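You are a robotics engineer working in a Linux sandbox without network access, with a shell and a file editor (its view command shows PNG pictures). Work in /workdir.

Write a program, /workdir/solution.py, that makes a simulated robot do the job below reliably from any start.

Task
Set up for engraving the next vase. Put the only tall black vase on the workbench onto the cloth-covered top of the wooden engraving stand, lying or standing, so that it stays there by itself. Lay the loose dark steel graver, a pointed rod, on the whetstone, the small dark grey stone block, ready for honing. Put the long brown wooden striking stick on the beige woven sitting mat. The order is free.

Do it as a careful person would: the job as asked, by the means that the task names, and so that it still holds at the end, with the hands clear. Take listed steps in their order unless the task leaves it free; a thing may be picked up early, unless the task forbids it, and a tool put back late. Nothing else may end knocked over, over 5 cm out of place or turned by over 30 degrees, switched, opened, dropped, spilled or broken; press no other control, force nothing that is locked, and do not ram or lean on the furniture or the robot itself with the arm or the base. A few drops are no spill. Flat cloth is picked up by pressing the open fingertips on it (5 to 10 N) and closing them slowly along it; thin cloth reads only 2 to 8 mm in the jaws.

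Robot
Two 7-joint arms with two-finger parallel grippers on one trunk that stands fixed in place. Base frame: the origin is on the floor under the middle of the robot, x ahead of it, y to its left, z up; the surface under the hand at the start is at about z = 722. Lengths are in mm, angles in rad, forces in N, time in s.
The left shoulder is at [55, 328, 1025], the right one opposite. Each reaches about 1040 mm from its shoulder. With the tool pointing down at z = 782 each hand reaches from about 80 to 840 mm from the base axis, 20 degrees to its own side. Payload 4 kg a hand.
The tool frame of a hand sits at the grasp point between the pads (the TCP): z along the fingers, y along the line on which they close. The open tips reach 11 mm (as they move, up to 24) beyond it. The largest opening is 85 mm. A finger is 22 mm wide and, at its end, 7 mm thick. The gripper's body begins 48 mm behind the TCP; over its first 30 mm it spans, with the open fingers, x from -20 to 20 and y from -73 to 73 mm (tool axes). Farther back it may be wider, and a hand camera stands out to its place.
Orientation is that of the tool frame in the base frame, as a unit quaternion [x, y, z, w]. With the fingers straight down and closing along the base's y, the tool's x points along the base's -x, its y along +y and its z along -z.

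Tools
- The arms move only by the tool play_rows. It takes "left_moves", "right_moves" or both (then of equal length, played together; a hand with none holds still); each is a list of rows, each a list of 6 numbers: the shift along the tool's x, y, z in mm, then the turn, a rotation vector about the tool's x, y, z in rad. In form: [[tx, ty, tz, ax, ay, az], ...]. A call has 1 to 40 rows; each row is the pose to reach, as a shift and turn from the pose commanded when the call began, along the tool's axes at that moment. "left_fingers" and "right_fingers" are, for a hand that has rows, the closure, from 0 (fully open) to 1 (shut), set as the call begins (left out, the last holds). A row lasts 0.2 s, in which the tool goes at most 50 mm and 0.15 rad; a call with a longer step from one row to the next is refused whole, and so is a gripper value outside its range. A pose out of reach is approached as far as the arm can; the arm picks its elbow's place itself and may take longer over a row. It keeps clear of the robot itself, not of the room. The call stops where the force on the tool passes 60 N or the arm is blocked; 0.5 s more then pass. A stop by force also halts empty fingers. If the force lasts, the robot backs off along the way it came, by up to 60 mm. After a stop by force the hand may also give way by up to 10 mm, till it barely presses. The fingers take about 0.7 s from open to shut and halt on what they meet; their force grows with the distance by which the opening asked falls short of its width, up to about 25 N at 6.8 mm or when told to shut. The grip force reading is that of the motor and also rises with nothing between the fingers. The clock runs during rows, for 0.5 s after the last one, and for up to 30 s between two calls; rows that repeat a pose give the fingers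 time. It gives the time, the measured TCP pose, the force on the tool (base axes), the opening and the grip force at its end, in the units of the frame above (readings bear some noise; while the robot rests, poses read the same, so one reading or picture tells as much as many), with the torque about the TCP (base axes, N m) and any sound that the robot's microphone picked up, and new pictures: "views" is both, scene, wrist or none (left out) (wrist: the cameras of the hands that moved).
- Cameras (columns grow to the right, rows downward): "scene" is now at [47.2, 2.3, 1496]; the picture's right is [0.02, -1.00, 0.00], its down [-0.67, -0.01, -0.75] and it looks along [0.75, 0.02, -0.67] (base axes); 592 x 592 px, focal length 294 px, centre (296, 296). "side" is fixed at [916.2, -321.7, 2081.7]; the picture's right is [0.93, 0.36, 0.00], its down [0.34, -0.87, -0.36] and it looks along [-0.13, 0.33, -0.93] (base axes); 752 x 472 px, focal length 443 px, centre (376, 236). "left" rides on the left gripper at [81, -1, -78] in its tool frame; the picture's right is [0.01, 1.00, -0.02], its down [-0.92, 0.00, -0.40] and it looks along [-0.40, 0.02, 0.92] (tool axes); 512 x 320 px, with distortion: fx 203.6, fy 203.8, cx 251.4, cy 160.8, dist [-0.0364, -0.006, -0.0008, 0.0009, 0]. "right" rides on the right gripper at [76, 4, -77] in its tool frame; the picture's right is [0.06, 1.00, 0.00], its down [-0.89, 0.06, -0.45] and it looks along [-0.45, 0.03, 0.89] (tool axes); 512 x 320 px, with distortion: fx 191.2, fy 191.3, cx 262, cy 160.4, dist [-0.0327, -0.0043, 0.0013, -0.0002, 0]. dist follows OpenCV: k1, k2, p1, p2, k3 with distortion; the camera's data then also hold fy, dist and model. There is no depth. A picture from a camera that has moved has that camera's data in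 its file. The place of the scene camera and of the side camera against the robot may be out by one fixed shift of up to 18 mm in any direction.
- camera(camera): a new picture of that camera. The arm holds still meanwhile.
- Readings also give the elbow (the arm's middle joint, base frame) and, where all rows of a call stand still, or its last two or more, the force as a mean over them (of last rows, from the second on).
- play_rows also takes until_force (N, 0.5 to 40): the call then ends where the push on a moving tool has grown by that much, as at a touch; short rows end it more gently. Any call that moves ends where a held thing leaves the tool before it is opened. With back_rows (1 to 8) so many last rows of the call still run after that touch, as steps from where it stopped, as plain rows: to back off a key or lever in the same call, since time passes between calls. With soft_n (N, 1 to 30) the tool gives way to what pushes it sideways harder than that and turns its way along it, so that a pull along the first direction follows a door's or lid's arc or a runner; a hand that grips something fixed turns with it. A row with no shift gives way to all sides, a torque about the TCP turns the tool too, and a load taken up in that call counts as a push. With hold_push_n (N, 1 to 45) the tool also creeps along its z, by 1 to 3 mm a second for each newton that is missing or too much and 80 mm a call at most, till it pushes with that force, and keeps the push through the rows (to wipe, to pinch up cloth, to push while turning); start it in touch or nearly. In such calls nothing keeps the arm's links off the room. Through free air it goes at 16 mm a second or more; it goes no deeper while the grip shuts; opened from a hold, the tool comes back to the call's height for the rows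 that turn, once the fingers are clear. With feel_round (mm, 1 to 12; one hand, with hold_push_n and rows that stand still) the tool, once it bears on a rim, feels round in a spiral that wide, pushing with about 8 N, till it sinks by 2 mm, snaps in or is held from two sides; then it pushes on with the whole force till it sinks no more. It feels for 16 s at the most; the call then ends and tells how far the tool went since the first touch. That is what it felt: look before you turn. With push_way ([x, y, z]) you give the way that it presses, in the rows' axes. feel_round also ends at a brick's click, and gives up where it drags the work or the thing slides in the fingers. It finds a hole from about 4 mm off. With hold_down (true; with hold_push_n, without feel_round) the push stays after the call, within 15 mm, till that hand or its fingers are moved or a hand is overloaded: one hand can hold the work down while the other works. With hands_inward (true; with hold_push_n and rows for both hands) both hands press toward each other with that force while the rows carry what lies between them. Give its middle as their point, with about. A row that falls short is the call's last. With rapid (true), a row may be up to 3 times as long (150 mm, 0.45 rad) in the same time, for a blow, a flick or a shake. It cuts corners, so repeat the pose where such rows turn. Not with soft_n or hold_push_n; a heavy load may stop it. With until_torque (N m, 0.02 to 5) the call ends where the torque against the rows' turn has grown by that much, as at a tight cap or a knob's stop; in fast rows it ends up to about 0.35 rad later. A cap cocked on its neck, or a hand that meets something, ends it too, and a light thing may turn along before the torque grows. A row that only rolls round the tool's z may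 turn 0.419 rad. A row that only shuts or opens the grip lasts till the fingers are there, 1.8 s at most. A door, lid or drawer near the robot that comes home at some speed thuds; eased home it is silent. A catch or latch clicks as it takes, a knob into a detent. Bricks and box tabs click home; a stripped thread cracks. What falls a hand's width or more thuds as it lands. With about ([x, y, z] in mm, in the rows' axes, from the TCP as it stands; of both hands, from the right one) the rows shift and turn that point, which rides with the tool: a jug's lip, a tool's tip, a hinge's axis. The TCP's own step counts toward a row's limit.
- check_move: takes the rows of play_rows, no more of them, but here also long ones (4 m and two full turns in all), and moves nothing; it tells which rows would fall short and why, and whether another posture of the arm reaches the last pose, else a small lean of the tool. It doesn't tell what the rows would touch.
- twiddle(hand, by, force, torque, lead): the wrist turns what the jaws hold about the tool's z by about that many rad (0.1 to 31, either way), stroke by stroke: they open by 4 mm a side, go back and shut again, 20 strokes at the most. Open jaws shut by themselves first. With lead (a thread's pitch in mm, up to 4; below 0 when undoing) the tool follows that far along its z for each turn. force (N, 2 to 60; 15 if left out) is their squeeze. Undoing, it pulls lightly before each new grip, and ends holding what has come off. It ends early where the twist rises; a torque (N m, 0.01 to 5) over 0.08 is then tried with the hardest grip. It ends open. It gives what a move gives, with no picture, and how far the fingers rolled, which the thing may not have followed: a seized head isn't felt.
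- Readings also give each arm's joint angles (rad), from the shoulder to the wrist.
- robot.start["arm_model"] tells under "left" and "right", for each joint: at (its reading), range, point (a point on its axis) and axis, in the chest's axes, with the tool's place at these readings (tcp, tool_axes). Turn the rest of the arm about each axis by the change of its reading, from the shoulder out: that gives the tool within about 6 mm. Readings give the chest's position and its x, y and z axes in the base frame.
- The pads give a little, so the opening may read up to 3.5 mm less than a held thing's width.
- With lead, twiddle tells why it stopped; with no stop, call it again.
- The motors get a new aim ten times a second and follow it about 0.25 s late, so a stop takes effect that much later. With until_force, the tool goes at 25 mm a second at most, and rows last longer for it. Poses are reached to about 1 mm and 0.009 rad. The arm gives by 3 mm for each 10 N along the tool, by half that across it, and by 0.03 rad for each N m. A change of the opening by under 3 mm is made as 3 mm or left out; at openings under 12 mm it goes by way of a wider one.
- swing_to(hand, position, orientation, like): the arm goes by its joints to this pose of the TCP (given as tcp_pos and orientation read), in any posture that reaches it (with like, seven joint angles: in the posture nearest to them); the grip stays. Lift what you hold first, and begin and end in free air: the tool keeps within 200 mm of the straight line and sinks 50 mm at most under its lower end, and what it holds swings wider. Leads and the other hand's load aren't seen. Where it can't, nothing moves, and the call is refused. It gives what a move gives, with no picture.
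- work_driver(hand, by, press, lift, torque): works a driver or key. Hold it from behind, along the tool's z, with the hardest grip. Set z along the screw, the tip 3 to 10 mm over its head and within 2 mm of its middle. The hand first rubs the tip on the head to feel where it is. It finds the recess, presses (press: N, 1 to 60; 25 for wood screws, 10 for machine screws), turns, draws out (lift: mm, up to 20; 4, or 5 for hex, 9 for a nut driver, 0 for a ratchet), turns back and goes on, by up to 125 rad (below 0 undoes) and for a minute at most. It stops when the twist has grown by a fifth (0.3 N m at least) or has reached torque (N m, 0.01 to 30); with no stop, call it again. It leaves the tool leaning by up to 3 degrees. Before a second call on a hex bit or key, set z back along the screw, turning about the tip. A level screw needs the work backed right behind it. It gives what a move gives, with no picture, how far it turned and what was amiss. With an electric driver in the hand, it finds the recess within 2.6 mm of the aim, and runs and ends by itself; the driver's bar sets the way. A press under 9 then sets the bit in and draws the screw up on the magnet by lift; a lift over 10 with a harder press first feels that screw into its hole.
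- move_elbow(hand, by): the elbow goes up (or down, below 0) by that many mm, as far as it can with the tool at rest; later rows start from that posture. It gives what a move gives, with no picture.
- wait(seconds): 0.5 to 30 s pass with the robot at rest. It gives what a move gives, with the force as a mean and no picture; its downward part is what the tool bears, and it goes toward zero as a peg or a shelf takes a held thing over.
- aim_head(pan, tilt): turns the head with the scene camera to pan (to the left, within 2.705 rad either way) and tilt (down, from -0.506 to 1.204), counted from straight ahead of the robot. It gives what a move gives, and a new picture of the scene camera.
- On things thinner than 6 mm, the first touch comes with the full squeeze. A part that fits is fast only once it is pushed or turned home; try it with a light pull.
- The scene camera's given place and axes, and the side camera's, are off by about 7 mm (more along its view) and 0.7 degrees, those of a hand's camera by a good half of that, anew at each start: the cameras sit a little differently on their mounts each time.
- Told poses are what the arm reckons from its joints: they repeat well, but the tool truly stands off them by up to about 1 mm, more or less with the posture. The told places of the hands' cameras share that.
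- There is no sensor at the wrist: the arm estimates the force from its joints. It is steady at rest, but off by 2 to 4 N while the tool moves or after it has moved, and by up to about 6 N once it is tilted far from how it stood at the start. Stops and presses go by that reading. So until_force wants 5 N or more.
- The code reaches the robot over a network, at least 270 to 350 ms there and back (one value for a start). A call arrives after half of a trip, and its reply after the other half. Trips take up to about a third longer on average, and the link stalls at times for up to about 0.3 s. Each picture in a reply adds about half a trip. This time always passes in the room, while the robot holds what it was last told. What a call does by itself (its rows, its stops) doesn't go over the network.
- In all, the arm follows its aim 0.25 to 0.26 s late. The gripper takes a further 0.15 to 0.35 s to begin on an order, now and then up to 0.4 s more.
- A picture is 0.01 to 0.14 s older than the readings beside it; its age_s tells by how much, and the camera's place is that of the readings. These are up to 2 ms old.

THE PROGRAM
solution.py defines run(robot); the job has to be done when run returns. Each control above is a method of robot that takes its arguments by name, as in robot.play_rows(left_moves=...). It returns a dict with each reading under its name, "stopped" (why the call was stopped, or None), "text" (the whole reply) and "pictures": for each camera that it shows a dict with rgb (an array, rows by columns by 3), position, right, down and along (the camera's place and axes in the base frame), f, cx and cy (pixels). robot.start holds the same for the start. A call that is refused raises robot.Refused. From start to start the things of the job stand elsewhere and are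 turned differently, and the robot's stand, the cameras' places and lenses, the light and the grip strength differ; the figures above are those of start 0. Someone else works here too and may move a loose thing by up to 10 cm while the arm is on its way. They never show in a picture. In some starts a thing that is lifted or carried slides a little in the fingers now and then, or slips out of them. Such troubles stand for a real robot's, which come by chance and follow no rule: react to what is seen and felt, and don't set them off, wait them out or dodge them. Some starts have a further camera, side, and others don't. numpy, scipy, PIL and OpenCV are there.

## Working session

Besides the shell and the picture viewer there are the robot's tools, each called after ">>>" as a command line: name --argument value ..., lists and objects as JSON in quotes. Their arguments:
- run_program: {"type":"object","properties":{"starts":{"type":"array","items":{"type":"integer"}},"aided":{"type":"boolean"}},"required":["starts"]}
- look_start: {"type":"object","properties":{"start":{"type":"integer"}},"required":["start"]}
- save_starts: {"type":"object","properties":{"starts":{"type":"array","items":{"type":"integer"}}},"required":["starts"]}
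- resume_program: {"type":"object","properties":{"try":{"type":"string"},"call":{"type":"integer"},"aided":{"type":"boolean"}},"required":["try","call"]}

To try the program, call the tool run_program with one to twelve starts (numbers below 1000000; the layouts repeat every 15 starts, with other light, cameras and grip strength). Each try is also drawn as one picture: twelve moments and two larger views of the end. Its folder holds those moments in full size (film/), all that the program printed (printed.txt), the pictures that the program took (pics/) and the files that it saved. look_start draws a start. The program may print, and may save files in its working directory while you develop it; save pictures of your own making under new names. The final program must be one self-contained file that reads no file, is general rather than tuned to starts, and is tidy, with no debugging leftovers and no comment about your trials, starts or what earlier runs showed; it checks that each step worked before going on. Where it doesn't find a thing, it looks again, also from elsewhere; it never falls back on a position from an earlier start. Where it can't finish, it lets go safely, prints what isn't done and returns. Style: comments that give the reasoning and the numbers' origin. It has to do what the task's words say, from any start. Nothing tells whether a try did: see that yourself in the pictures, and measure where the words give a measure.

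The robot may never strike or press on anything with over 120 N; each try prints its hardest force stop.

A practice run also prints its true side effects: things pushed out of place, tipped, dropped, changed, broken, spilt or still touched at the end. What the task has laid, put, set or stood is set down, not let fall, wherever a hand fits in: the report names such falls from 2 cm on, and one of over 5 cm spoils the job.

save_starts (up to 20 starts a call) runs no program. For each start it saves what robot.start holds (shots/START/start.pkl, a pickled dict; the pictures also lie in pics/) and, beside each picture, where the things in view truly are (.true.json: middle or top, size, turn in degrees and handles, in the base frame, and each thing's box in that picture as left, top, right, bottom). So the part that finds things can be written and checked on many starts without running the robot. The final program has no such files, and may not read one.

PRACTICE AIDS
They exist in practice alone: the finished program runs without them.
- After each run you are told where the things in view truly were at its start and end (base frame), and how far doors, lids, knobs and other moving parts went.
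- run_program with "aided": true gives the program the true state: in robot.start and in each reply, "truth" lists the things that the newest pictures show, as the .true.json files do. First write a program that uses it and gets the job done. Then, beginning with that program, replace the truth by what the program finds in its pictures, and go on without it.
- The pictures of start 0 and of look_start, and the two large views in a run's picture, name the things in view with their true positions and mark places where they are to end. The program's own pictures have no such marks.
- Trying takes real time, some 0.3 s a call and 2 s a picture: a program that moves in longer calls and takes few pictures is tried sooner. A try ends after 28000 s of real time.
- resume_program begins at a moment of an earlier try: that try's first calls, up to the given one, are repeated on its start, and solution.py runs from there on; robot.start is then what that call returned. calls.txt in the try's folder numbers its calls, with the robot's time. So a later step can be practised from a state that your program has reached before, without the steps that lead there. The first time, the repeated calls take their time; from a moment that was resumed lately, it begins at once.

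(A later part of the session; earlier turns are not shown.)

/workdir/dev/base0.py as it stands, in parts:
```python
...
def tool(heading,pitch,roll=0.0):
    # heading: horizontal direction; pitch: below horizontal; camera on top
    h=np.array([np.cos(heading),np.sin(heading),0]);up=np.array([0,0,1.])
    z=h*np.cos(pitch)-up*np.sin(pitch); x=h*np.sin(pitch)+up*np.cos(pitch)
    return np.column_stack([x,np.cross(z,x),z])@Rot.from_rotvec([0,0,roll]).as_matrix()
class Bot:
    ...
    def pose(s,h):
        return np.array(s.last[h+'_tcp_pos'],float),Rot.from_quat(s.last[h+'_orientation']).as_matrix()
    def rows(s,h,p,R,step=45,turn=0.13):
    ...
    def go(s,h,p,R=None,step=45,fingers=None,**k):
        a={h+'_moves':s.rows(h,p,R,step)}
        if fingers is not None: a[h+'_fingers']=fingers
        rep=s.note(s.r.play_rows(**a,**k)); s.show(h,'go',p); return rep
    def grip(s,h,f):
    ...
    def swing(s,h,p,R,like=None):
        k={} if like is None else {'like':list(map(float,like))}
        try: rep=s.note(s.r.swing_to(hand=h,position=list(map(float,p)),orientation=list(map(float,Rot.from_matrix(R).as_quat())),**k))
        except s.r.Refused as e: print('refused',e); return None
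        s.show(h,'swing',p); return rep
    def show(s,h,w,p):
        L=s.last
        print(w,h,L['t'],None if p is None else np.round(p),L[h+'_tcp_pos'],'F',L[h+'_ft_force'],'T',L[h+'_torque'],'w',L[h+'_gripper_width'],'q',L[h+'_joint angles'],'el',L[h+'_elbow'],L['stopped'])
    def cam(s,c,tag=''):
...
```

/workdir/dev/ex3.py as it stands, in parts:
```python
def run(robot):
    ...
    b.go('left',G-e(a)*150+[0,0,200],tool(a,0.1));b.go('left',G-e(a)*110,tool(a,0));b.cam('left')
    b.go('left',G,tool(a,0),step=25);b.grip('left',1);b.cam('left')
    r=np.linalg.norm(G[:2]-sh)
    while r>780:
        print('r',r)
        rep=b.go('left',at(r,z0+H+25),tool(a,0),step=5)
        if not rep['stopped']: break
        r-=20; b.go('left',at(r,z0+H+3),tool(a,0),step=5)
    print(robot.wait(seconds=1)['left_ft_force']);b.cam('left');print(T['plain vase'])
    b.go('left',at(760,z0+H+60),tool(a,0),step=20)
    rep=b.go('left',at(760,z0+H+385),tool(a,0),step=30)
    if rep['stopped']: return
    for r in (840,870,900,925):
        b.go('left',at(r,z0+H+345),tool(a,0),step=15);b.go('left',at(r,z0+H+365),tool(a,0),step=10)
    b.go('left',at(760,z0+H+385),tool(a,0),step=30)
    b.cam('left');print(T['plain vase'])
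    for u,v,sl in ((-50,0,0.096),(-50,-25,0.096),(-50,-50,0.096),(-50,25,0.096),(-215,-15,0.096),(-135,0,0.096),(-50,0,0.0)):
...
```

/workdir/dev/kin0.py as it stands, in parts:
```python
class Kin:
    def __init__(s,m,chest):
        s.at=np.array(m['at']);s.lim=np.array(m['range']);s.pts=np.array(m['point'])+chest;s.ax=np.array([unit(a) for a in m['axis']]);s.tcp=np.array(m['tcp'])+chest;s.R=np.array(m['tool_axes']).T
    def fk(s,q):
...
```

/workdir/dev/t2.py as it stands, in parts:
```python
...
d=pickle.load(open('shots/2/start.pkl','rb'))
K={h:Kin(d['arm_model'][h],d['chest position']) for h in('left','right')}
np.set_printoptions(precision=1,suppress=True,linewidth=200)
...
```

View /workdir/pics/z.png

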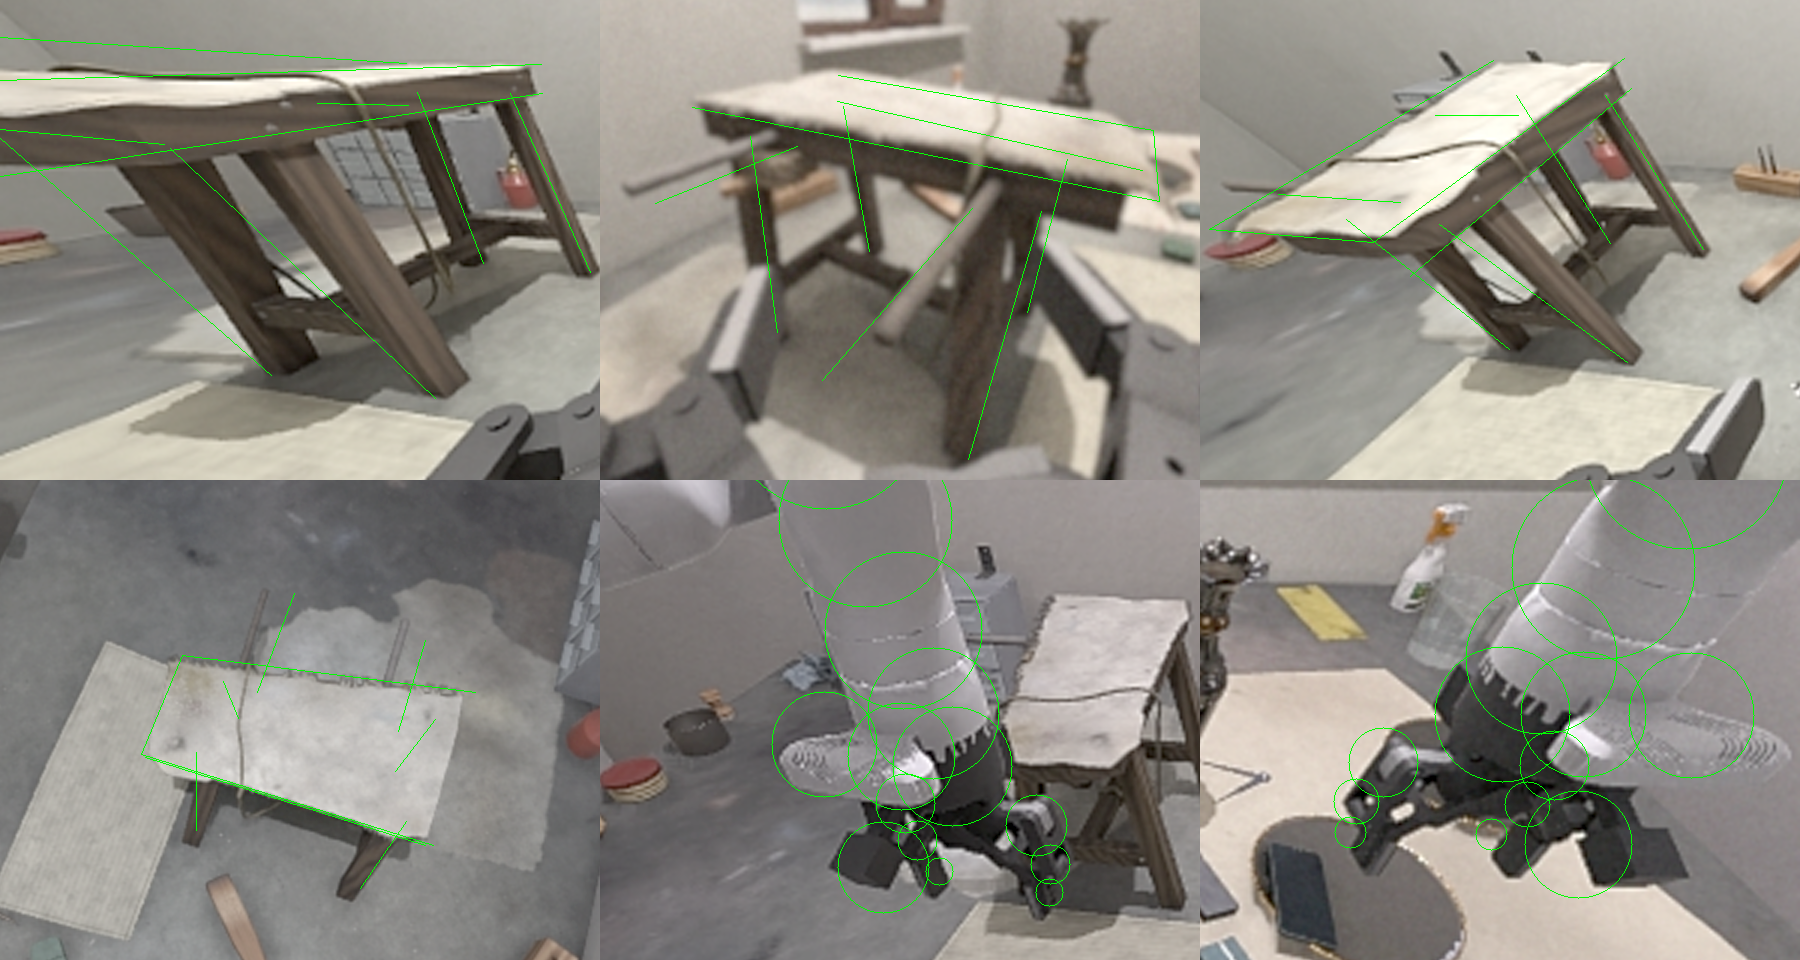

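```bash
cd /workdir; cat > dev/a_motion.py <<'E'
"""Set up the engraver's bench: vase on the stand, stick on the mat, graver on the whetstone.

Lengths are in mm, angles in rad and forces in N, all in the robot's base frame.

The head camera finds the things, a hand camera measures each again just before it is
touched, and heights are found by touch. Every motion is first played through on a model of
the arm, for reach, clearance and the load on the shoulder. Each of the three jobs is a loop
of looking and acting that ends only when a picture shows the thing in its place.
"""
import itertools
from collections import namedtuple

import cv2
import numpy as np
from scipy.spatial import cKDTree
from scipy.spatial.transform import Rotation

UP = np.array([0.0, 0.0, 1.0])

# From the robot's description.
NOMINAL_BENCH = 722.0   # good to about 1 cm; serves only until the bench has been touched
FULL_OPENING = 85.0
TIP = 24.0              # how far the nearly shut fingertips reach beyond the TCP
FINGER = 11.0           # half a finger's width


class Trouble(Exception):
    """A step did not go as planned; the job looks again and plans anew."""


# ---------------------------------------------------------------- geometry

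def unit(v):
    return np.asarray(v, float) / np.linalg.norm(v)


def way(angle):
    """The level direction with this bearing."""
    return np.array([np.cos(angle), np.sin(angle), 0.0])


def bearing(v):
    return float(np.arctan2(v[1], v[0]))


def level_distance(a, b):
    return float(np.hypot(a[0] - b[0], a[1] - b[1]))


def wrap(angle, period=2 * np.pi):
    return (angle + period / 2) % period - period / 2


def turn(rotation_vector):
    return Rotation.from_rotvec(rotation_vector).as_matrix()


def turn_of(matrix):
    return Rotation.from_matrix(matrix).as_rotvec()


def pointing(heading, pitch):
    """Tool axes for fingers that point `pitch` below level, jaws level and camera on top."""
    z = way(heading) * np.cos(pitch) - UP * np.sin(pitch)
    x = way(heading) * np.sin(pitch) + UP * np.cos(pitch)
    return np.column_stack([x, np.cross(z, x), z])


def chain(a, b, spacing=12.0):
    """Points along the line from a to b."""
    return np.linspace(a, b, int(np.linalg.norm(np.subtract(b, a)) / spacing) + 2)


class Pose(namedtuple("Pose", "p R")):
    """A place and the three axes (columns of R)."""

    def shifted(self, by):
        return Pose(self.p + by, self.R)

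    def raised(self, by):
        return self.shifted(UP * by)

    def backed(self, by):
        return self.shifted(-self.R[:, 2] * by)

    def gap(self, other):
        """Distance and angle to another pose."""
        return np.linalg.norm(other.p - self.p), np.linalg.norm(turn_of(self.R.T @ other.R))

    def towards(self, other, part):
        return Pose(self.p + (other.p - self.p) * part,
                    self.R @ turn(turn_of(self.R.T @ other.R) * part))

    def carried(self, source, target):
        """Where this grip ends when the thing in it goes from `source` to `target`."""
        spin = turn(UP * (target.yaw - source.yaw))
        return Pose(target.p + spin @ (self.p - source.p), spin @ self.R)


class Thing(namedtuple("Thing", "p yaw scale score", defaults=(0.0, 1.0, 0.0))):
    """A thing as seen: the middle of its underside, its bearing, its size against the model's."""

    def place(self, own_points):
        return self.p + self.scale * np.asarray(own_points, float) @ turn(UP * self.yaw).T

    def own(self, points):
        return (points - self.p) @ turn(UP * self.yaw) / self.scale


# ---------------------------------------------------------------- the things' shapes
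# Dimensions of the things themselves, in their own axes (x along, y across, z up).

# The vase as (height, radius): foot, tapering body, shoulder, neck, ring, neck, crown.
VASE = np.array([(0, 45), (12, 43), (28, 27), (120, 37), (225, 46), (245, 44), (262, 32),
                 (285, 21), (305, 20), (320, 27), (335, 20), (362, 22), (385, 33), (402, 48)], float)
NECK = 350.0            # between ring and crown: the crown's flare hangs in the jaws if they slip
NECK_WIDTHS = (34, 58)  # jaw readings on the 40 mm neck, up to where its flare begins to bear

# The stand's x runs uphill along the groove in its top, from the middle of the part of the top
# that lies behind the cord.
TOP_HEIGHT, TOP_SLOPE = 340.0, 0.096
CLOTH = np.array([(140, -92), (140, 126), (-20, 95), (-160, 72), (-285, 48), (-280, -95),
                  (-235, -114), (-160, -102), (0, -100), (90, -105)], float)
CORD = -140.0           # where the cord crosses the middle of the top

MAT = np.array([(128, -255), (132, 257), (-122, 278), (-133, -277)], float)
MAT_THICKNESS = 3.0

# Long things as (x, half width, height), thick end first.
STICK = np.array([(-136, 22, 32), (-40, 21, 31), (40, 15, 25), (136, 14, 24)], float)
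GRAVER = np.array([(-62, 5.5, 11), (25, 5, 10), (62, 1, 6)], float)
STONE = np.array([(-48, 24, 18), (48, 24, 18)], float)
# Centres of mass of these outlines.
STICK_BALANCE, GRAVER_BALANCE = -25.0, -11.0


def top_point(stand, x, y=0.0):
    return stand.place([x, y, TOP_HEIGHT + TOP_SLOPE * x])


def balls(points, radius):
    """Rows of (x, y, z, radius): the form in which all bodies are checked for clearance."""
    points = np.atleast_2d(points)
    return np.column_stack([points, np.broadcast_to(radius, len(points))])


def stand_balls(stand):
    parts = [chain((-265, y * 0.75 - 25, 298), (120, y, 335)) for y in range(-88, 115, 22)]
    for side in (-1, 1):
        parts.append(chain((-180, side * 118, 0), (-180, side * 60, 280)))
        parts.append(chain((110, side * 120, 0), (105, side * 75, 310)))
    parts += [chain((x, -95, 85), (x, 95, 85)) for x in (-180, 110)]             # cross braces
    parts += [chain((-175, 60, 285), (-175, 235, 285)), chain((40, 60, 305), (40, 210, 305))]  # pegs
    parts.append(chain((-118, -88, 300), (-90, -60, 70)))                        # hanging cord
    return balls(stand.place(np.vstack(parts)), 21.0)


def vase_balls(foot, axis=UP):
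    heights = np.arange(30.0, 390.0, 25.0)
    radii = np.max([np.interp(heights + d, *VASE.T) for d in (-25, 0, 25)], axis=0)
    return balls(foot + heights[:, None] * axis, radii)


def rod_balls(thing, shape):
    end = shape[-1, 0] - shape[0, 1] / 2
    xs = np.linspace(-end, end, 11)
    half, height = (np.interp(xs, shape[:, 0], shape[:, i]) for i in (1, 2))
    return balls(thing.place(np.column_stack([xs, 0 * xs, height / 2])), half * thing.scale)


def hand_balls(opening):
    """The hand in tool axes; the first four balls are the fingers."""
    half = opening / 2
    pairs = [(0, half + 3, 8, 12), (0, half + 9, -18, 15), (0, half / 2 + 32, -52, 21),
             (0, 20, -68, 21), (60, 27, -155, 32)]
    middle = [(0, 0, -108, 39), (0, 0, -145, 41), (0, 0, -195, 46), (0, 0, -250, 46), (82, 0, -85, 30)]
    return np.array([(x, s * y, z, r) for x, y, z, r in pairs for s in (-1, 1)] + middle, float)


def to_base(pose, body):
    return balls(pose.p + body[:, :3] @ pose.R.T, body[:, 3])


def to_tool(pose, body):
    return balls((body[:, :3] - pose.p) @ pose.R, body[:, 3])


class Room:
    """The bench's height and the bodies that an arm has to keep clear of."""

    def __init__(self):
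        self.bench = NOMINAL_BENCH
        self.bodies = {}

    def put(self, name, body):
        if body is None or not len(body):
            self.bodies.pop(name, None)
        else:
            self.bodies[name] = (cKDTree(body[:, :3]), body[:, 3])

    def clearance(self, body, ignore=()):
        least = np.inf
        for name, (tree, radii) in self.bodies.items():
            if name not in ignore:
                distance, nearest = tree.query(body[:, :3])
                least = min(least, (distance - radii[nearest] - body[:, 3]).min())
        return least


# ---------------------------------------------------------------- an arm

# One straight piece of a planned motion: where it ends, the jaws' opening, the body held (in
# tool axes) and its weight, and the names of the things that the hand is meant to touch.
Leg = namedtuple("Leg", "pose opening held weight ignore", defaults=(FULL_OPENING, None, 0.0, ()))


class Arm:
    """One arm: its kinematic model, planning on that model, and the calls that move it."""

    # Link masses (kg) of a 7-joint arm of this size, with gripper, and where they sit along
    # the upper arm (0 to 1), the forearm (1 to 2) and the hand (2 to 3).
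    MASSES = np.array([1.16, 1.16, 0.93, 0.68, 0.68, 0.5, 1.0])
    MASS_PLACES = np.array([0.24, 0.78, 1.24, 1.87, 2.15, 2.44, 2.70])
    # The shoulder of such an arm gives out at 35 N m, and then the whole arm sinks. The
    # stretched arm alone takes 31 of these, so it is this that limits the reach with the vase.
    SHOULDER_LIMIT = 33.8

    def __init__(self, robot, side, room):
        self.robot, self.side, self.room = robot, side, room
        self.reading = robot.start
        model = robot.start["arm_model"][side]
        chest = Pose(np.array(robot.start["chest position"]), np.array(robot.start["chest axes"]).T)
        self.model_at = np.array(model["at"])
        self.limits = np.array(model["range"])
        self.points = chest.p + np.array(model["point"]) @ chest.R.T
        self.axes = np.array([unit(chest.R @ axis) for axis in model["axis"]])
        self.tool = Pose(chest.p + chest.R @ model["tcp"], chest.R @ np.array(model["tool_axes"]).T)
        # With all joints at zero the arm points straight up and its axes run z, y, z, y, z, y, z.
        self.upright, joints, axes = self.forward(np.zeros(7))
        self.signs = np.sign(axes.sum(axis=1))
        self.shoulder = np.array([*joints[0, :2], joints[1, 2]])
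        self.upper, self.fore, self.hand = np.diff([*joints[1::2, 2], self.upright.p[2]])
        self.outward = np.sign(self.shoulder[1])

    # ---- readings

    @property
    def pose(self):
        return Pose(np.array(self.reading[self.side + "_tcp_pos"], float),
                    Rotation.from_quat(self.reading[self.side + "_orientation"]).as_matrix())

    @property
    def joints(self):
        return np.array(self.reading[self.side + "_joint angles"], float)

    @property
    def opening(self):
        return float(self.reading[self.side + "_gripper_width"])

    @property
    def load(self):
        """The downward force on the tool."""
        return -float(self.reading[self.side + "_ft_force"][2])

    # ---- the model

    def forward(self, q):
        """The tool's pose, and each joint's place and axis."""
        spins = turn(self.axes * (q - self.model_at)[:, None])
        R, shift = np.eye(3), np.zeros(3)
        joints, axes = np.empty((7, 3)), np.empty((7, 3))
        for i in range(7):
            joints[i], axes[i] = R @ self.points[i] + shift, R @ self.axes[i]
            R = R @ spins[i]
            shift = joints[i] - R @ self.points[i]
        return Pose(R @ self.tool.p + shift, R @ self.tool.R), joints, axes

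    def spare_reach(self, pose):
        """How much farther the wrist could go before the elbow is straight."""
        return self.upper + self.fore - np.linalg.norm(pose.backed(self.hand).p - self.shoulder)

    def heading(self, point):
        return bearing(point - self.shoulder)

    def solve(self, q, pose):
        """The joints for a pose near that of q, by least joint motion as in play_rows; or None."""
        for _ in range(8):
            now, joints, axes = self.forward(q)
            # 300 mm a radian, the hand's length, puts turns on the scale of shifts.
            error = np.r_[pose.p - now.p, 300 * turn_of(pose.R @ now.R.T)]
            if np.linalg.norm(error) < 0.7:
                return q
            jacobian = np.vstack([np.cross(axes, now.p - joints).T, 300 * axes.T])
            step = jacobian.T @ np.linalg.solve(jacobian @ jacobian.T + 10 * np.eye(6), error)
            q = np.clip(q + step * min(1.0, 0.3 / np.abs(step).max()), *self.limits.T)
        return None

    def slack(self, q):
        """The least distance of a joint from its stops; a straight elbow is not counted."""
        room = np.abs(self.limits - q[:, None])
        room[3, 0] = np.inf
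        return room.min()

    def postures(self, pose, swivels=(0.0, 0.45, -0.45, 0.9, -0.9)):
        """Joint angles for a pose, with the elbow up and then swung outward or inward."""
        line = pose.backed(self.hand).p - self.shoulder
        span = np.linalg.norm(line)
        along = (span ** 2 + self.upper ** 2 - self.fore ** 2) / (2 * span)
        if abs(along) >= self.upper:
            return
        left = unit(np.cross(UP, line))
        for swivel in swivels:
            out = np.cross(line / span, left) * np.cos(swivel) + left * np.sin(swivel) * self.outward
            elbow = line / span * along + out * np.sqrt(self.upper ** 2 - along ** 2)
            found = []
            for shoulder_flip, wrist_flip in itertools.product((1, -1), repeat=2):
                angles = [bearing(elbow * shoulder_flip), np.arccos(elbow[2] / self.upper) * shoulder_flip]
                fore = Rotation.from_euler("ZY", angles).inv().apply(unit(line - elbow))
                angles += [bearing(fore), np.arccos(np.clip(fore[2], -1, 1))]
                rest = turn(UP * angles[0]) @ Rotation.from_euler("YZY", angles[1:]).as_matrix()
                rest = rest.T @ pose.R @ self.upright.R.T
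                angles += [bearing(rest[:, 2] * wrist_flip), np.arccos(np.clip(rest[2, 2], -1, 1)) * wrist_flip]
                angles.append(bearing(Rotation.from_euler("ZY", angles[4:]).inv().apply(rest[:, 0])))
                found.append(np.array(angles) * self.signs)
            # Of the four mirror solutions the two with the least twist leave most room to move.
            for q in sorted(found, key=lambda q: np.sum(q[::2] ** 2))[:2]:
                q = self.solve(q, pose) if self.slack(q) > 0.1 else None
                if q is not None and self.slack(q) > 0.1:
                    yield q

    def body(self, q, opening):
        pose, joints, _ = self.forward(q)
        links = np.vstack([np.linspace(joints[1], joints[3], 7), np.linspace(joints[3], joints[5], 7)])
        return np.vstack([to_base(pose, hand_balls(opening)), balls(links, 54.0)])

    def clearance(self, q, leg):
        """The least distance of the arm, and of what it holds, from the room."""
        body = self.body(q, leg.opening)
        # Only the fingers may come down to the bench.
        if (body[4:, 2] - body[4:, 3]).min() < self.room.bench + 3:
            return -np.inf
        least = self.room.clearance(body, (*leg.ignore, self.side))
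        if leg.held is not None:
            held = to_base(self.forward(q)[0], leg.held)
            least = min(least, self.room.clearance(held, (*leg.ignore, self.side)))
        return least

    def shoulder_torque(self, q, weight):
        pose, joints, axes = self.forward(q)
        levers = (np.vstack([joints[1::2], pose.p]) - joints[1]) @ np.cross(axes[1], UP) / 1000
        return abs(9.81 * self.MASSES @ np.interp(self.MASS_PLACES, range(4), levers) + weight * levers[3])

    # ---- planning

    def rehearse(self, q, legs, margin):
        """Whether the legs can be played from the posture q, `margin` clear of the room."""
        start = self.forward(q)[0]
        for leg in legs:
            distance, angle = start.gap(leg.pose)
            steps = int(max(distance / 20, angle / 0.08)) + 1
            for i in range(1, steps + 1):
                q = self.solve(q, start.towards(leg.pose, i / steps))
                if (q is None or self.slack(q) < 0.06 or self.clearance(q, leg) < margin
                        or self.shoulder_torque(q, leg.weight) > self.SHOULDER_LIMIT):
                    return False
            start = leg.pose
        return True

    def plan(self, legs, margin):
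        """A posture at the first leg's pose from which all the legs can be played, or None."""
        for leg in legs:
            if self.spare_reach(leg.pose) < 1:
                return None
        for leg in legs:
            hand = hand_balls(leg.opening)
            hand = to_base(leg.pose, hand if leg.held is None else np.vstack([hand, leg.held]))
            if self.room.clearance(hand, (*leg.ignore, self.side)) < margin:
                return None
        return next((q for q in self.postures(legs[0].pose) if self.rehearse(q, legs, margin)), None)

    def route(self, goal):
        """Postures to pass on a way by the joints to `goal` that is clear of the room."""
        start, leg = self.joints, Leg(None, self.opening)
        lowest = min(self.room.bench + 90, *(self.forward(q)[0].p[2] - 10 for q in (start, goal)))
        margin = min(35.0, *(self.clearance(q, leg) - 3 for q in (start, goal)))

        def clear(a, b):
            return all(self.clearance(q, leg) >= margin and self.forward(q)[0].p[2] >= lowest
                       for q in np.linspace(a, b, int(np.abs(b - a).max() / 0.04) + 2))

        if clear(start, goal):
            return [goal]
        # Detours round the midway posture, mostly with the shoulder raised; the shortest first.
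        detours = np.random.default_rng(0).normal(0, 0.45, (250, 7)) - [0, 0.3, 0, 0, 0, 0, 0]
        for detour in sorted(detours * [1, 1, 0.6, 1, 0.4, 1, 0.2], key=np.linalg.norm):
            via = np.clip((start + goal) / 2 + detour, self.limits[:, 0] + 0.2, self.limits[:, 1] - 0.2)
            if self.clearance(via, leg) >= margin and clear(start, via) and clear(via, goal):
                return [via, goal]
        raise Trouble(f"no clear way for the {self.side} arm")

    # ---- moving

    def call(self, control, **arguments):
        """Runs a control and tells why it stopped, if it did."""
        try:
            self.reading = getattr(self.robot, control)(**arguments)
        except self.robot.Refused as refusal:
            raise Trouble(f"{control} was refused: {refusal}") from None
        self.room.put(self.side, self.body(self.joints, self.opening))
        return self.reading["stopped"]

    def play(self, rows, **options):
        return self.call("play_rows", **{self.side + "_moves": np.asarray(rows, float).tolist()}, **options)

    def rest(self, seconds):
        self.call("wait", seconds=seconds)

    def fingers(self, opening):
        self.play([np.zeros(6)], **{self.side + "_fingers": float(np.clip(1 - opening / FULL_OPENING, 0, 1))})

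    def rows(self, pose, speed, eased=True):
        """Rows along the straight line to a pose, at this mean speed in mm/s."""
        now = self.pose
        whole = np.r_[now.R.T @ (pose.p - now.p), turn_of(now.R.T @ pose.R)]
        # A row lasts 0.2 s, and its limits make a radian worth 333 mm. Easing in and out raises
        # the top speed by pi / 2, which at 150 mm/s is still within a row's 50 mm.
        length = max(np.linalg.norm(whole[:3]), 333 * np.linalg.norm(whole[3:]))
        parts = np.linspace(0, 1, int(np.clip(np.ceil(length / (0.2 * speed)), 2, 40)) + 1)[1:]
        return np.outer((1 - np.cos(np.pi * parts)) / 2 if eased else parts, whole)

    def confirm(self, pose, stopped):
        if stopped:
            raise Trouble(f"the {self.side} arm stopped: {stopped}")
        if self.pose.gap(pose)[0] > 4:   # a loaded arm lags
            self.rest(1.0)
        distance, angle = self.pose.gap(pose)
        if distance > 10 or angle > 0.08:
            raise Trouble(f"the {self.side} hand ended {distance:.0f} mm and {angle:.2f} rad off its aim")

    def move(self, pose, speed=150.0, **options):
        self.confirm(pose, self.play(self.rows(pose, speed), **options))

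    def feel(self, pose, force, speed=15.0):
        """Goes slowly toward a pose; tells whether something was touched on the way."""
        return self.play(self.rows(pose, speed, eased=False), until_force=force) is not None

    def swing(self, start, goal):
        """Goes by the joints, in pieces well within swing_to's bounds of 200 mm aside, 50 down."""
        track = np.array([self.forward(q)[0].p for q in np.linspace(start, goal, 11)])
        aside = np.linalg.norm(track - np.linspace(track[0], track[-1], 11), axis=1).max()
        if aside > 120 or track[:, 2].min() < min(track[0, 2], track[-1, 2]) - 25:
            self.swing(start, (start + goal) / 2)
            self.swing((start + goal) / 2, goal)
            return
        pose = self.forward(goal)[0]
        self.confirm(pose, self.call("swing_to", hand=self.side, position=pose.p.tolist(), like=goal.tolist(),
                                     orientation=Rotation.from_matrix(pose.R).as_quat().tolist()))

    def travel(self, goal):
        if np.abs(goal - self.joints).max() > 0.03:
            for q in self.route(goal):
                self.swing(self.joints, q)

    def park(self):
        """Out to the side, pointing down: clear of the work, the other arm and the head's view."""
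        heading = 1.15 * self.outward
        pose = Pose(self.shoulder + way(heading) * 340 + UP * 130, pointing(heading, np.pi / 2))
        if self.pose.gap(pose)[0] > 15 or self.pose.gap(pose)[1] > 0.1:
            self.travel(next(self.postures(pose)))
E
cat > dev/t3.py <<'E'
exec(open('dev/a_motion.py').read())
import pickle,time,types
np.set_printoptions(precision=2,suppress=True,linewidth=200)
r=types.SimpleNamespace(start=pickle.load(open('shots/2/start.pkl','rb')))
for s in('left','right'):
    a=Arm(r,s,Room());print(a.shoulder,a.upper,a.fore,a.hand,a.signs)
    for pose in (Pose(a.shoulder+way(1.15*a.outward)*340+UP*130,pointing(1.15*a.outward,1.57)),Pose(a.shoulder+[800,0,400],pointing(0,-.1)),Pose(a.shoulder+[990,0,-290],pointing(0,.4))):
        t=time.time();qs=list(a.postures(pose));print(time.time()-t);print(np.array(qs)[:4])
E
python3 dev/t3.py
```

```text
[  60.   330.1 1024.8] 420.7969704414818 314.424499335262 309.50018700964756 [-1.  1.  1.  1.  1.  1.  1.]
0.005467891693115234
[[-1.15  0.06  0.    1.45 -0.    1.63  0.  ]
 [ 0.72 -0.26  1.56  1.48  0.26  1.66 -0.29]
 [-2.22  0.31 -1.46  1.42  0.31  1.68 -0.35]
 [ 0.12  0.21  1.6   1.48 -0.21  1.67  0.3 ]]
0.0042994022369384766
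[[-0.01  0.44 -0.01  1.17  0.01 -0.14 -0.  ]
 [-0.42  0.54 -0.78  1.16 -0.89 -0.29  1.27]
 [-0.42  0.54 -0.78  1.15  2.25  0.29 -1.87]
 [ 0.44  0.49  0.78  1.19  0.91 -0.29 -1.27]]
0.003944873809814453
[[-0.    1.66 -0.01  0.34  0.01 -0.03  0.  ]
 [-0.06  1.69 -0.46  0.33 -0.98 -0.09  1.44]
 [-0.06  1.69 -0.45  0.33  2.15  0.08 -1.7 ]
 [ 0.06  1.66  0.43  0.35  1.02 -0.08 -1.45]]
[  60.  -329.9 1024.8] 420.7527199005333 314.3540256264391 309.501270872217 [ 1.  1. -1.  1. -1.  1. -1.]
0.004102230072021484
[[-1.15  0.06  0.    1.45 -0.    1.63  0.  ]
 [ 0.72 -0.26  1.56  1.48  0.26  1.66 -0.29]
 [-2.22  0.31 -1.46  1.42  0.31  1.68 -0.35]
 [ 0.13  0.21  1.6   1.48 -0.21  1.67  0.3 ]]
0.004079580307006836
[[-0.01  0.44 -0.01  1.17  0.   -0.14 -0.  ]
 [-0.42  0.54 -0.78  1.16 -0.89 -0.29  1.27]
 [-0.42  0.54 -0.78  1.15  2.25  0.29 -1.87]
 [ 0.44  0.5   0.78  1.19  0.91 -0.29 -1.27]]
0.003803730010986328
[[-0.    1.66 -0.01  0.34  0.01 -0.03  0.  ]
 [-0.06  1.69 -0.46  0.32 -0.99 -0.08  1.45]
 [-0.06  1.69 -0.45  0.32  2.14  0.08 -1.69]
 [ 0.06  1.66  0.43  0.35  1.03 -0.08 -1.46]]
```

```bash
cd /workdir; cat > dev/ex4.py <<'E'
def run(robot):
    np.set_printoptions(precision=1,suppress=True,linewidth=200)
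    T={t['name']:t for t in robot.start['truth']}
    room=Room(); L=Arm(robot,'left',room);Rt=Arm(robot,'right',room)
    V=np.array(T['plain vase']['centre']); z0=V[2]-202; room.bench=z0
    st=Thing(np.array(T['engraving stand']['top'])-UP*338,np.radians(T['engraving stand']['yaw']+90))
    room.put('stand',stand_balls(st));room.put('vase',vase_balls(V-UP*202))
    def tv():
        t=[t for t in robot.camera(camera='left')['truth'] if t['name']=='plain vase'][0];return np.array(t['centre']),t['tilt']
    Rt.park();L.park();print(L.reading['t'],L.joints,Rt.joints)
    a=L.heading(V);G=Pose(V+UP*148,pointing(a,0)).backed(5)
    q=L.plan([Leg(G.backed(130))],10);L.travel(q);print(q,L.joints,L.reading['t'])
    L.move(G,60);L.fingers(0)
    L.play(L.rows(G.backed(90).raised(2),30));L.move(G.backed(150).raised(15),40)
    L.feel(G.backed(150).raised(-5),9);L.fingers(60);L.rest(2);c,_=tv();G2=Pose(c+UP*148,G.R).backed(5);L.fingers(85);L.move(G2,30);L.fingers(0)
    L.move(G2.raised(400),100)
    n=unit(UP-way(st.yaw)*TOP_SLOPE);W=way(st.yaw+np.pi/2);U=np.cross(W,n);Rs=turn(-W*TOP_SLOPE)
    def grip(F): P=F+n*NECK;return Pose(P,Rs@pointing(st.yaw,0)).backed(5)
    def own(c,F): d=c-F-n*202;return np.array([d@U,d@W,d@n])
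    for v in (0,-15,-30,-45,-60,20,45,60):
        F=top_point(st,-60,v);P=grip(F)
        L.move(P.raised(30),100);L.feel(P.raised(-15),9);L.fingers(58);L.fingers(85);L.rest(2);c0,t=tv();print('v',v,'placed',own(c0,F),t,end=' | ')
        for ph in (1.5,3,4.5,6):
            F1=c0-n*202;P=grip(F1);L.move(P,30);L.fingers(0);piv=F1-U*30;X=turn(-W*np.radians(ph))
            L.move(Pose(piv+X@(P.p-piv),X@P.R),15);c1,t1=tv();L.fingers(58);L.fingers(85);L.rest(2.5);c,t=tv();print(ph,own(c1,F1)[:2],own(c,F1)[:2],t,end=' | ')
            fell=own(c,F1)[0]<own(c1,F1)[0]
            L.move(P,10)
            if fell:
                L.move(P.backed(-24),5);L.rest(1);L.move(P,10)
            L.rest(1);c0,t=tv()
            if fell: print('FELL, reset',own(c0,F1),t,end='');break
        print()
        if t>15: return
        L.move(grip(c0-n*202),30);L.fingers(0);L.move(L.pose.raised(30),50)
    print(' '*1500)
E
cat dev/a_motion.py dev/ex4.py > solution.py
```

```text
(no output)
```

>>> run_program --starts '[2]' --aided true

```text
start 2: the program ran to its end; ended at 754 s after 387 calls; force stops 0; side effects: vase is still touched; picture: runs/005_start2/film.png
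truly, at the start (base frame, mm): plain vase middle [790.0, -289.0, 916.0], turned -57.0 degrees; engraving stand top [944.0, 253.0, 1051.0], turned -91.0 degrees; graver middle [284.0, 23.0, 719.0], turned 100.0 degrees; whetstone middle [431.0, -316.0, 724.0], turned -87.0 degrees; striking stick middle [1032.0, -83.0, 730.0], turned 154.0 degrees; sitting mat middle [590.0, 185.0, 715.0], its own corners [[474.0, 465.0, 715.0], [452.0, -90.0, 715.0], [714.0, -72.0, 715.0], [727.0, 440.0, 715.0]], 100% lying open; earphone case lid middle [513.0, -323.0, 730.0], turned to 28.0 degrees (shut 0.0, open 100.0); earphone case middle [505.0, -298.0, 725.0], turned -163.0 degrees
truly, at the end (base frame, mm): plain vase middle [859.0, 317.0, 1278.0], turned 127.0 degrees; engraving stand top [944.0, 253.0, 1051.0], turned -91.0 degrees; graver middle [284.0, 23.0, 719.0], turned 100.0 degrees; whetstone middle [431.0, -316.0, 724.0], turned -87.0 degrees; striking stick middle [1032.0, -83.0, 730.0], turned 154.0 degrees; sitting mat middle [590.0, 185.0, 715.0], its own corners [[474.0, 465.0, 715.0], [452.0, -90.0, 715.0], [714.0, -72.0, 715.0], [727.0, 440.0, 715.0]], 100% lying open; fringed cloth middle [877.0, 259.0, 1045.0], its own corners [[653.0, 335.0, 1005.0], [681.0, 170.0, 1017.0], [1084.0, 155.0, 1066.0], [1085.0, 398.0, 1063.0]], 100% lying open
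truly, parts that move: earphone case lid turns from 0 (shut) to 100 (open) degrees: 28 at the start, 28 to 28 on the way, 28 at the end; earphone case lid turns from 0 (shut) to 100 (open) degrees: -0 at the start, -0 to -0 on the way, -0 at the end; earphone case lid turns from 0 (shut) to 100 (open) degrees: 28 at the start, 28 to 28 on the way, 28 at the end; dividers leg turns from 2 (shut) to 80 (open) degrees: 52 at the start, 52 to 52 on the way, 52 at the end
6  15.5] 6 | FELL, reset [-29.6  15.5  -2.2] 5
v -30 placed [ 0.7  3.6 -0.4] 6 | 1.5 [-7.  -0.1] [-4.1  3.9] 6 | 3 [-10.   -0.2] [-9.9 -0.2] 8 | 4.5 [-15.9  -0.3] [-21.7  21.6] 7 | FELL, reset [-23.7  21.6  -1.7] 7
v -45 placed [-2.   0.6 -0.1] 6 | 1.5 [-4.9  0.9] [-4.9  0.9] 7 | 3 [-10.   -0.2] [-10.   -0.2] 10 | 4.5 [-17.9   0.7] [-17.9   0.7] 14 | 6 [-20.8  -0.4] [-0.  1.] 6 | 
v -60 placed [ 0.4 -1.4  0.6] 6 | 1.5 [-6.  -1.1] [-6.  -1.1] 7 | 3 [-10.9  -0.2] [ 4.9 -1.9] 6 | 4.5 [-15.9   1.7] [-2.  1.] 6 | 6 [-20.8   0.6] [-1. -0.] 6 | 
v 20 placed [-0.1  0.6 -0.3] 6 | 1.5 [-4.9  0.9] [-1.9 -4. ] 6 | 3 [-10.9   1.8] [-10.9   2.8] 9 | FELL, reset [-7.  -2.1 -0.3] 6
v 45 placed [ 0.4  5.6 -0.4] 6 | 1.5 [-5.9  1.9] [-1. -0.] 6 | 3 [-10.9   1.8] [-1. -0.] 6 | 4.5 [-15.9   1.7] [-2. -0.] 6 | 6 [-21.8   1.6] [-3.   0.9] 6 | 
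v 60 placed [-0.8  1.6 -0.2] 6 | 1.5 [-4.9  0.9] [-2.  1.] 6 | 3 [-10.9   0.8] [-1. -0.] 6 | 4.5 [-16.8   0.7] [-16.8   0.7] 10 | 6 [-21.9  -0.4] [-21.9  -0.4] 16 |
```

```bash
cd /workdir; cut -c1-300 runs/005_start2/printed.txt
```

```text
17.3 [-1.2  0.1 -0.   1.4  0.   1.6  0. ] [-1.1  0.1  0.1  1.5 -0.   1.6  0. ]
[ 0.7  0.8 -0.   1.6  0.  -0.9 -0. ] [ 0.7  0.8 -0.   1.6  0.  -0.9  0. ] 27.6
v 0 placed [ 0.3 -0.4 -0.3] 6 | 1.5 [-6.   0.9] [-2. -0.] 7 | 3 [-10.9  -0.2] [-10.9  -1.2] 9 | FELL, reset [-2.  -1.   0.2] 7
v -15 placed [ 0.5  1.6 -0.4] 7 | 1.5 [-4.9  0.9] [-0.  2.] 7 | 3 [-11.9  -0.2] [-11.8  -0.2] 9 | 4.5 [-15.9   0.7] [-30.6  15.5] 6 | FELL, reset [-29.6  15.5  -2.2] 5
v -30 placed [ 0.7  3.6 -0.4] 6 | 1.5 [-7.  -0.1] [-4.1  3.9] 6 | 3 [-10.   -0.2] [-9.9 -0.2] 8 | 4.5 [-15.9  -0.3] [-21.7  21.6] 7 | FELL, reset [-23.7  21.6  -1.7] 7
v -45 placed [-2.   0.6 -0.1] 6 | 1.5 [-4.9  0.9] [-4.9  0.9] 7 | 3 [-10.   -0.2] [-10.   -0.2] 10 | 4.5 [-17.9   0.7] [-17.9   0.7] 14 | 6 [-20.8  -0.4] [-0.  1.] 6 | 
v -60 placed [ 0.4 -1.4  0.6] 6 | 1.5 [-6.  -1.1] [-6.  -1.1] 7 | 3 [-10.9  -0.2] [ 4.9 -1.9] 6 | 4.5 [-15.9   1.7] [-2.  1.] 6 | 6 [-20.8   0.6] [-1. -0.] 6 | 
v 20 placed [-0.1  0.6 -0.3] 6 | 1.5 [-4.9  0.9] [-1.9 -4. ] 6 | 3 [-10.9   1.8] [-10.9   2.8] 9 | FELL, reset [-7.  -2.1 -0.3] 6
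v 45 placed [ 0.4  5.6 -0.4] 6 | 1.5 [-5.9  1.9] [-1. -0.] 6 | 3 [-10.9   1.8] [-1. -0.] 6 | 4.5 [-15.9   1.7] [-2. -0.] 6 | 6 [-21.8   1.6] [-3.   0.9] 6 | 
v 60 placed [-0.8  1.6 -0.2] 6 | 1.5 [-4.9  0.9] [-2.  1.] 6 | 3 [-10.9   0.8] [-1. -0.] 6 | 4.5 [-16.8   0.7] [-16.8   0.7] 10 | 6 [-21.9  -0.4] [-21.9  -0.4] 16 | 
                                                                                                                                                                                                                                                                                                            
```

```bash
cd /workdir; python3 -c "
import glob,cv2,numpy as np
F=sorted(glob.glob('runs/005_start2/pics/*_left.png'))[2:]
print(len(F))
# v0:1+2*3=7, v-15:10, v-30:10 -> v-45 starts at 27
F=F[27:39]
ims=[cv2.putText(cv2.imread(f)[:,96:436].copy(),f[-12:-9],(5,20),0,.7,(0,0,255),2) for f in F]
cv2.imwrite('pics/z.png',np.vstack([np.hstack(ims[i:i+4]) for i in (0,4,8)]))
"; sed -n 168,200p runs/005_start2/calls.txt | tr '\n' ';'
```

```text
86
168 349.8 s wait;169 350.1 s camera;170 351.6 s play_rows;171 353.9 s play_rows;172 356.9 s play_rows;173 357.2 s camera;174 358.8 s play_rows;175 360.2 s play_rows;176 363.5 s wait;177 363.9 s camera;178 367.7 s play_rows;179 369.5 s wait;180 369.8 s camera;181 371.2 s play_rows;182 373.7 s play_rows;183 377.1 s play_rows;184 377.5 s camera;185 379.1 s play_rows;186 380.7 s play_rows;187 384.0 s wait;188 384.3 s camera;189 389.1 s play_rows;190 391.0 s wait;191 391.3 s camera;192 392.7 s play_rows;193 394.8 s play_rows;194 397.0 s play_rows;195 399.0 s play_rows;196 402.6 s play_rows;197 404.6 s play_rows;198 406.8 s play_rows;199 409.6 s wait;200 409.9 s camera;
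```

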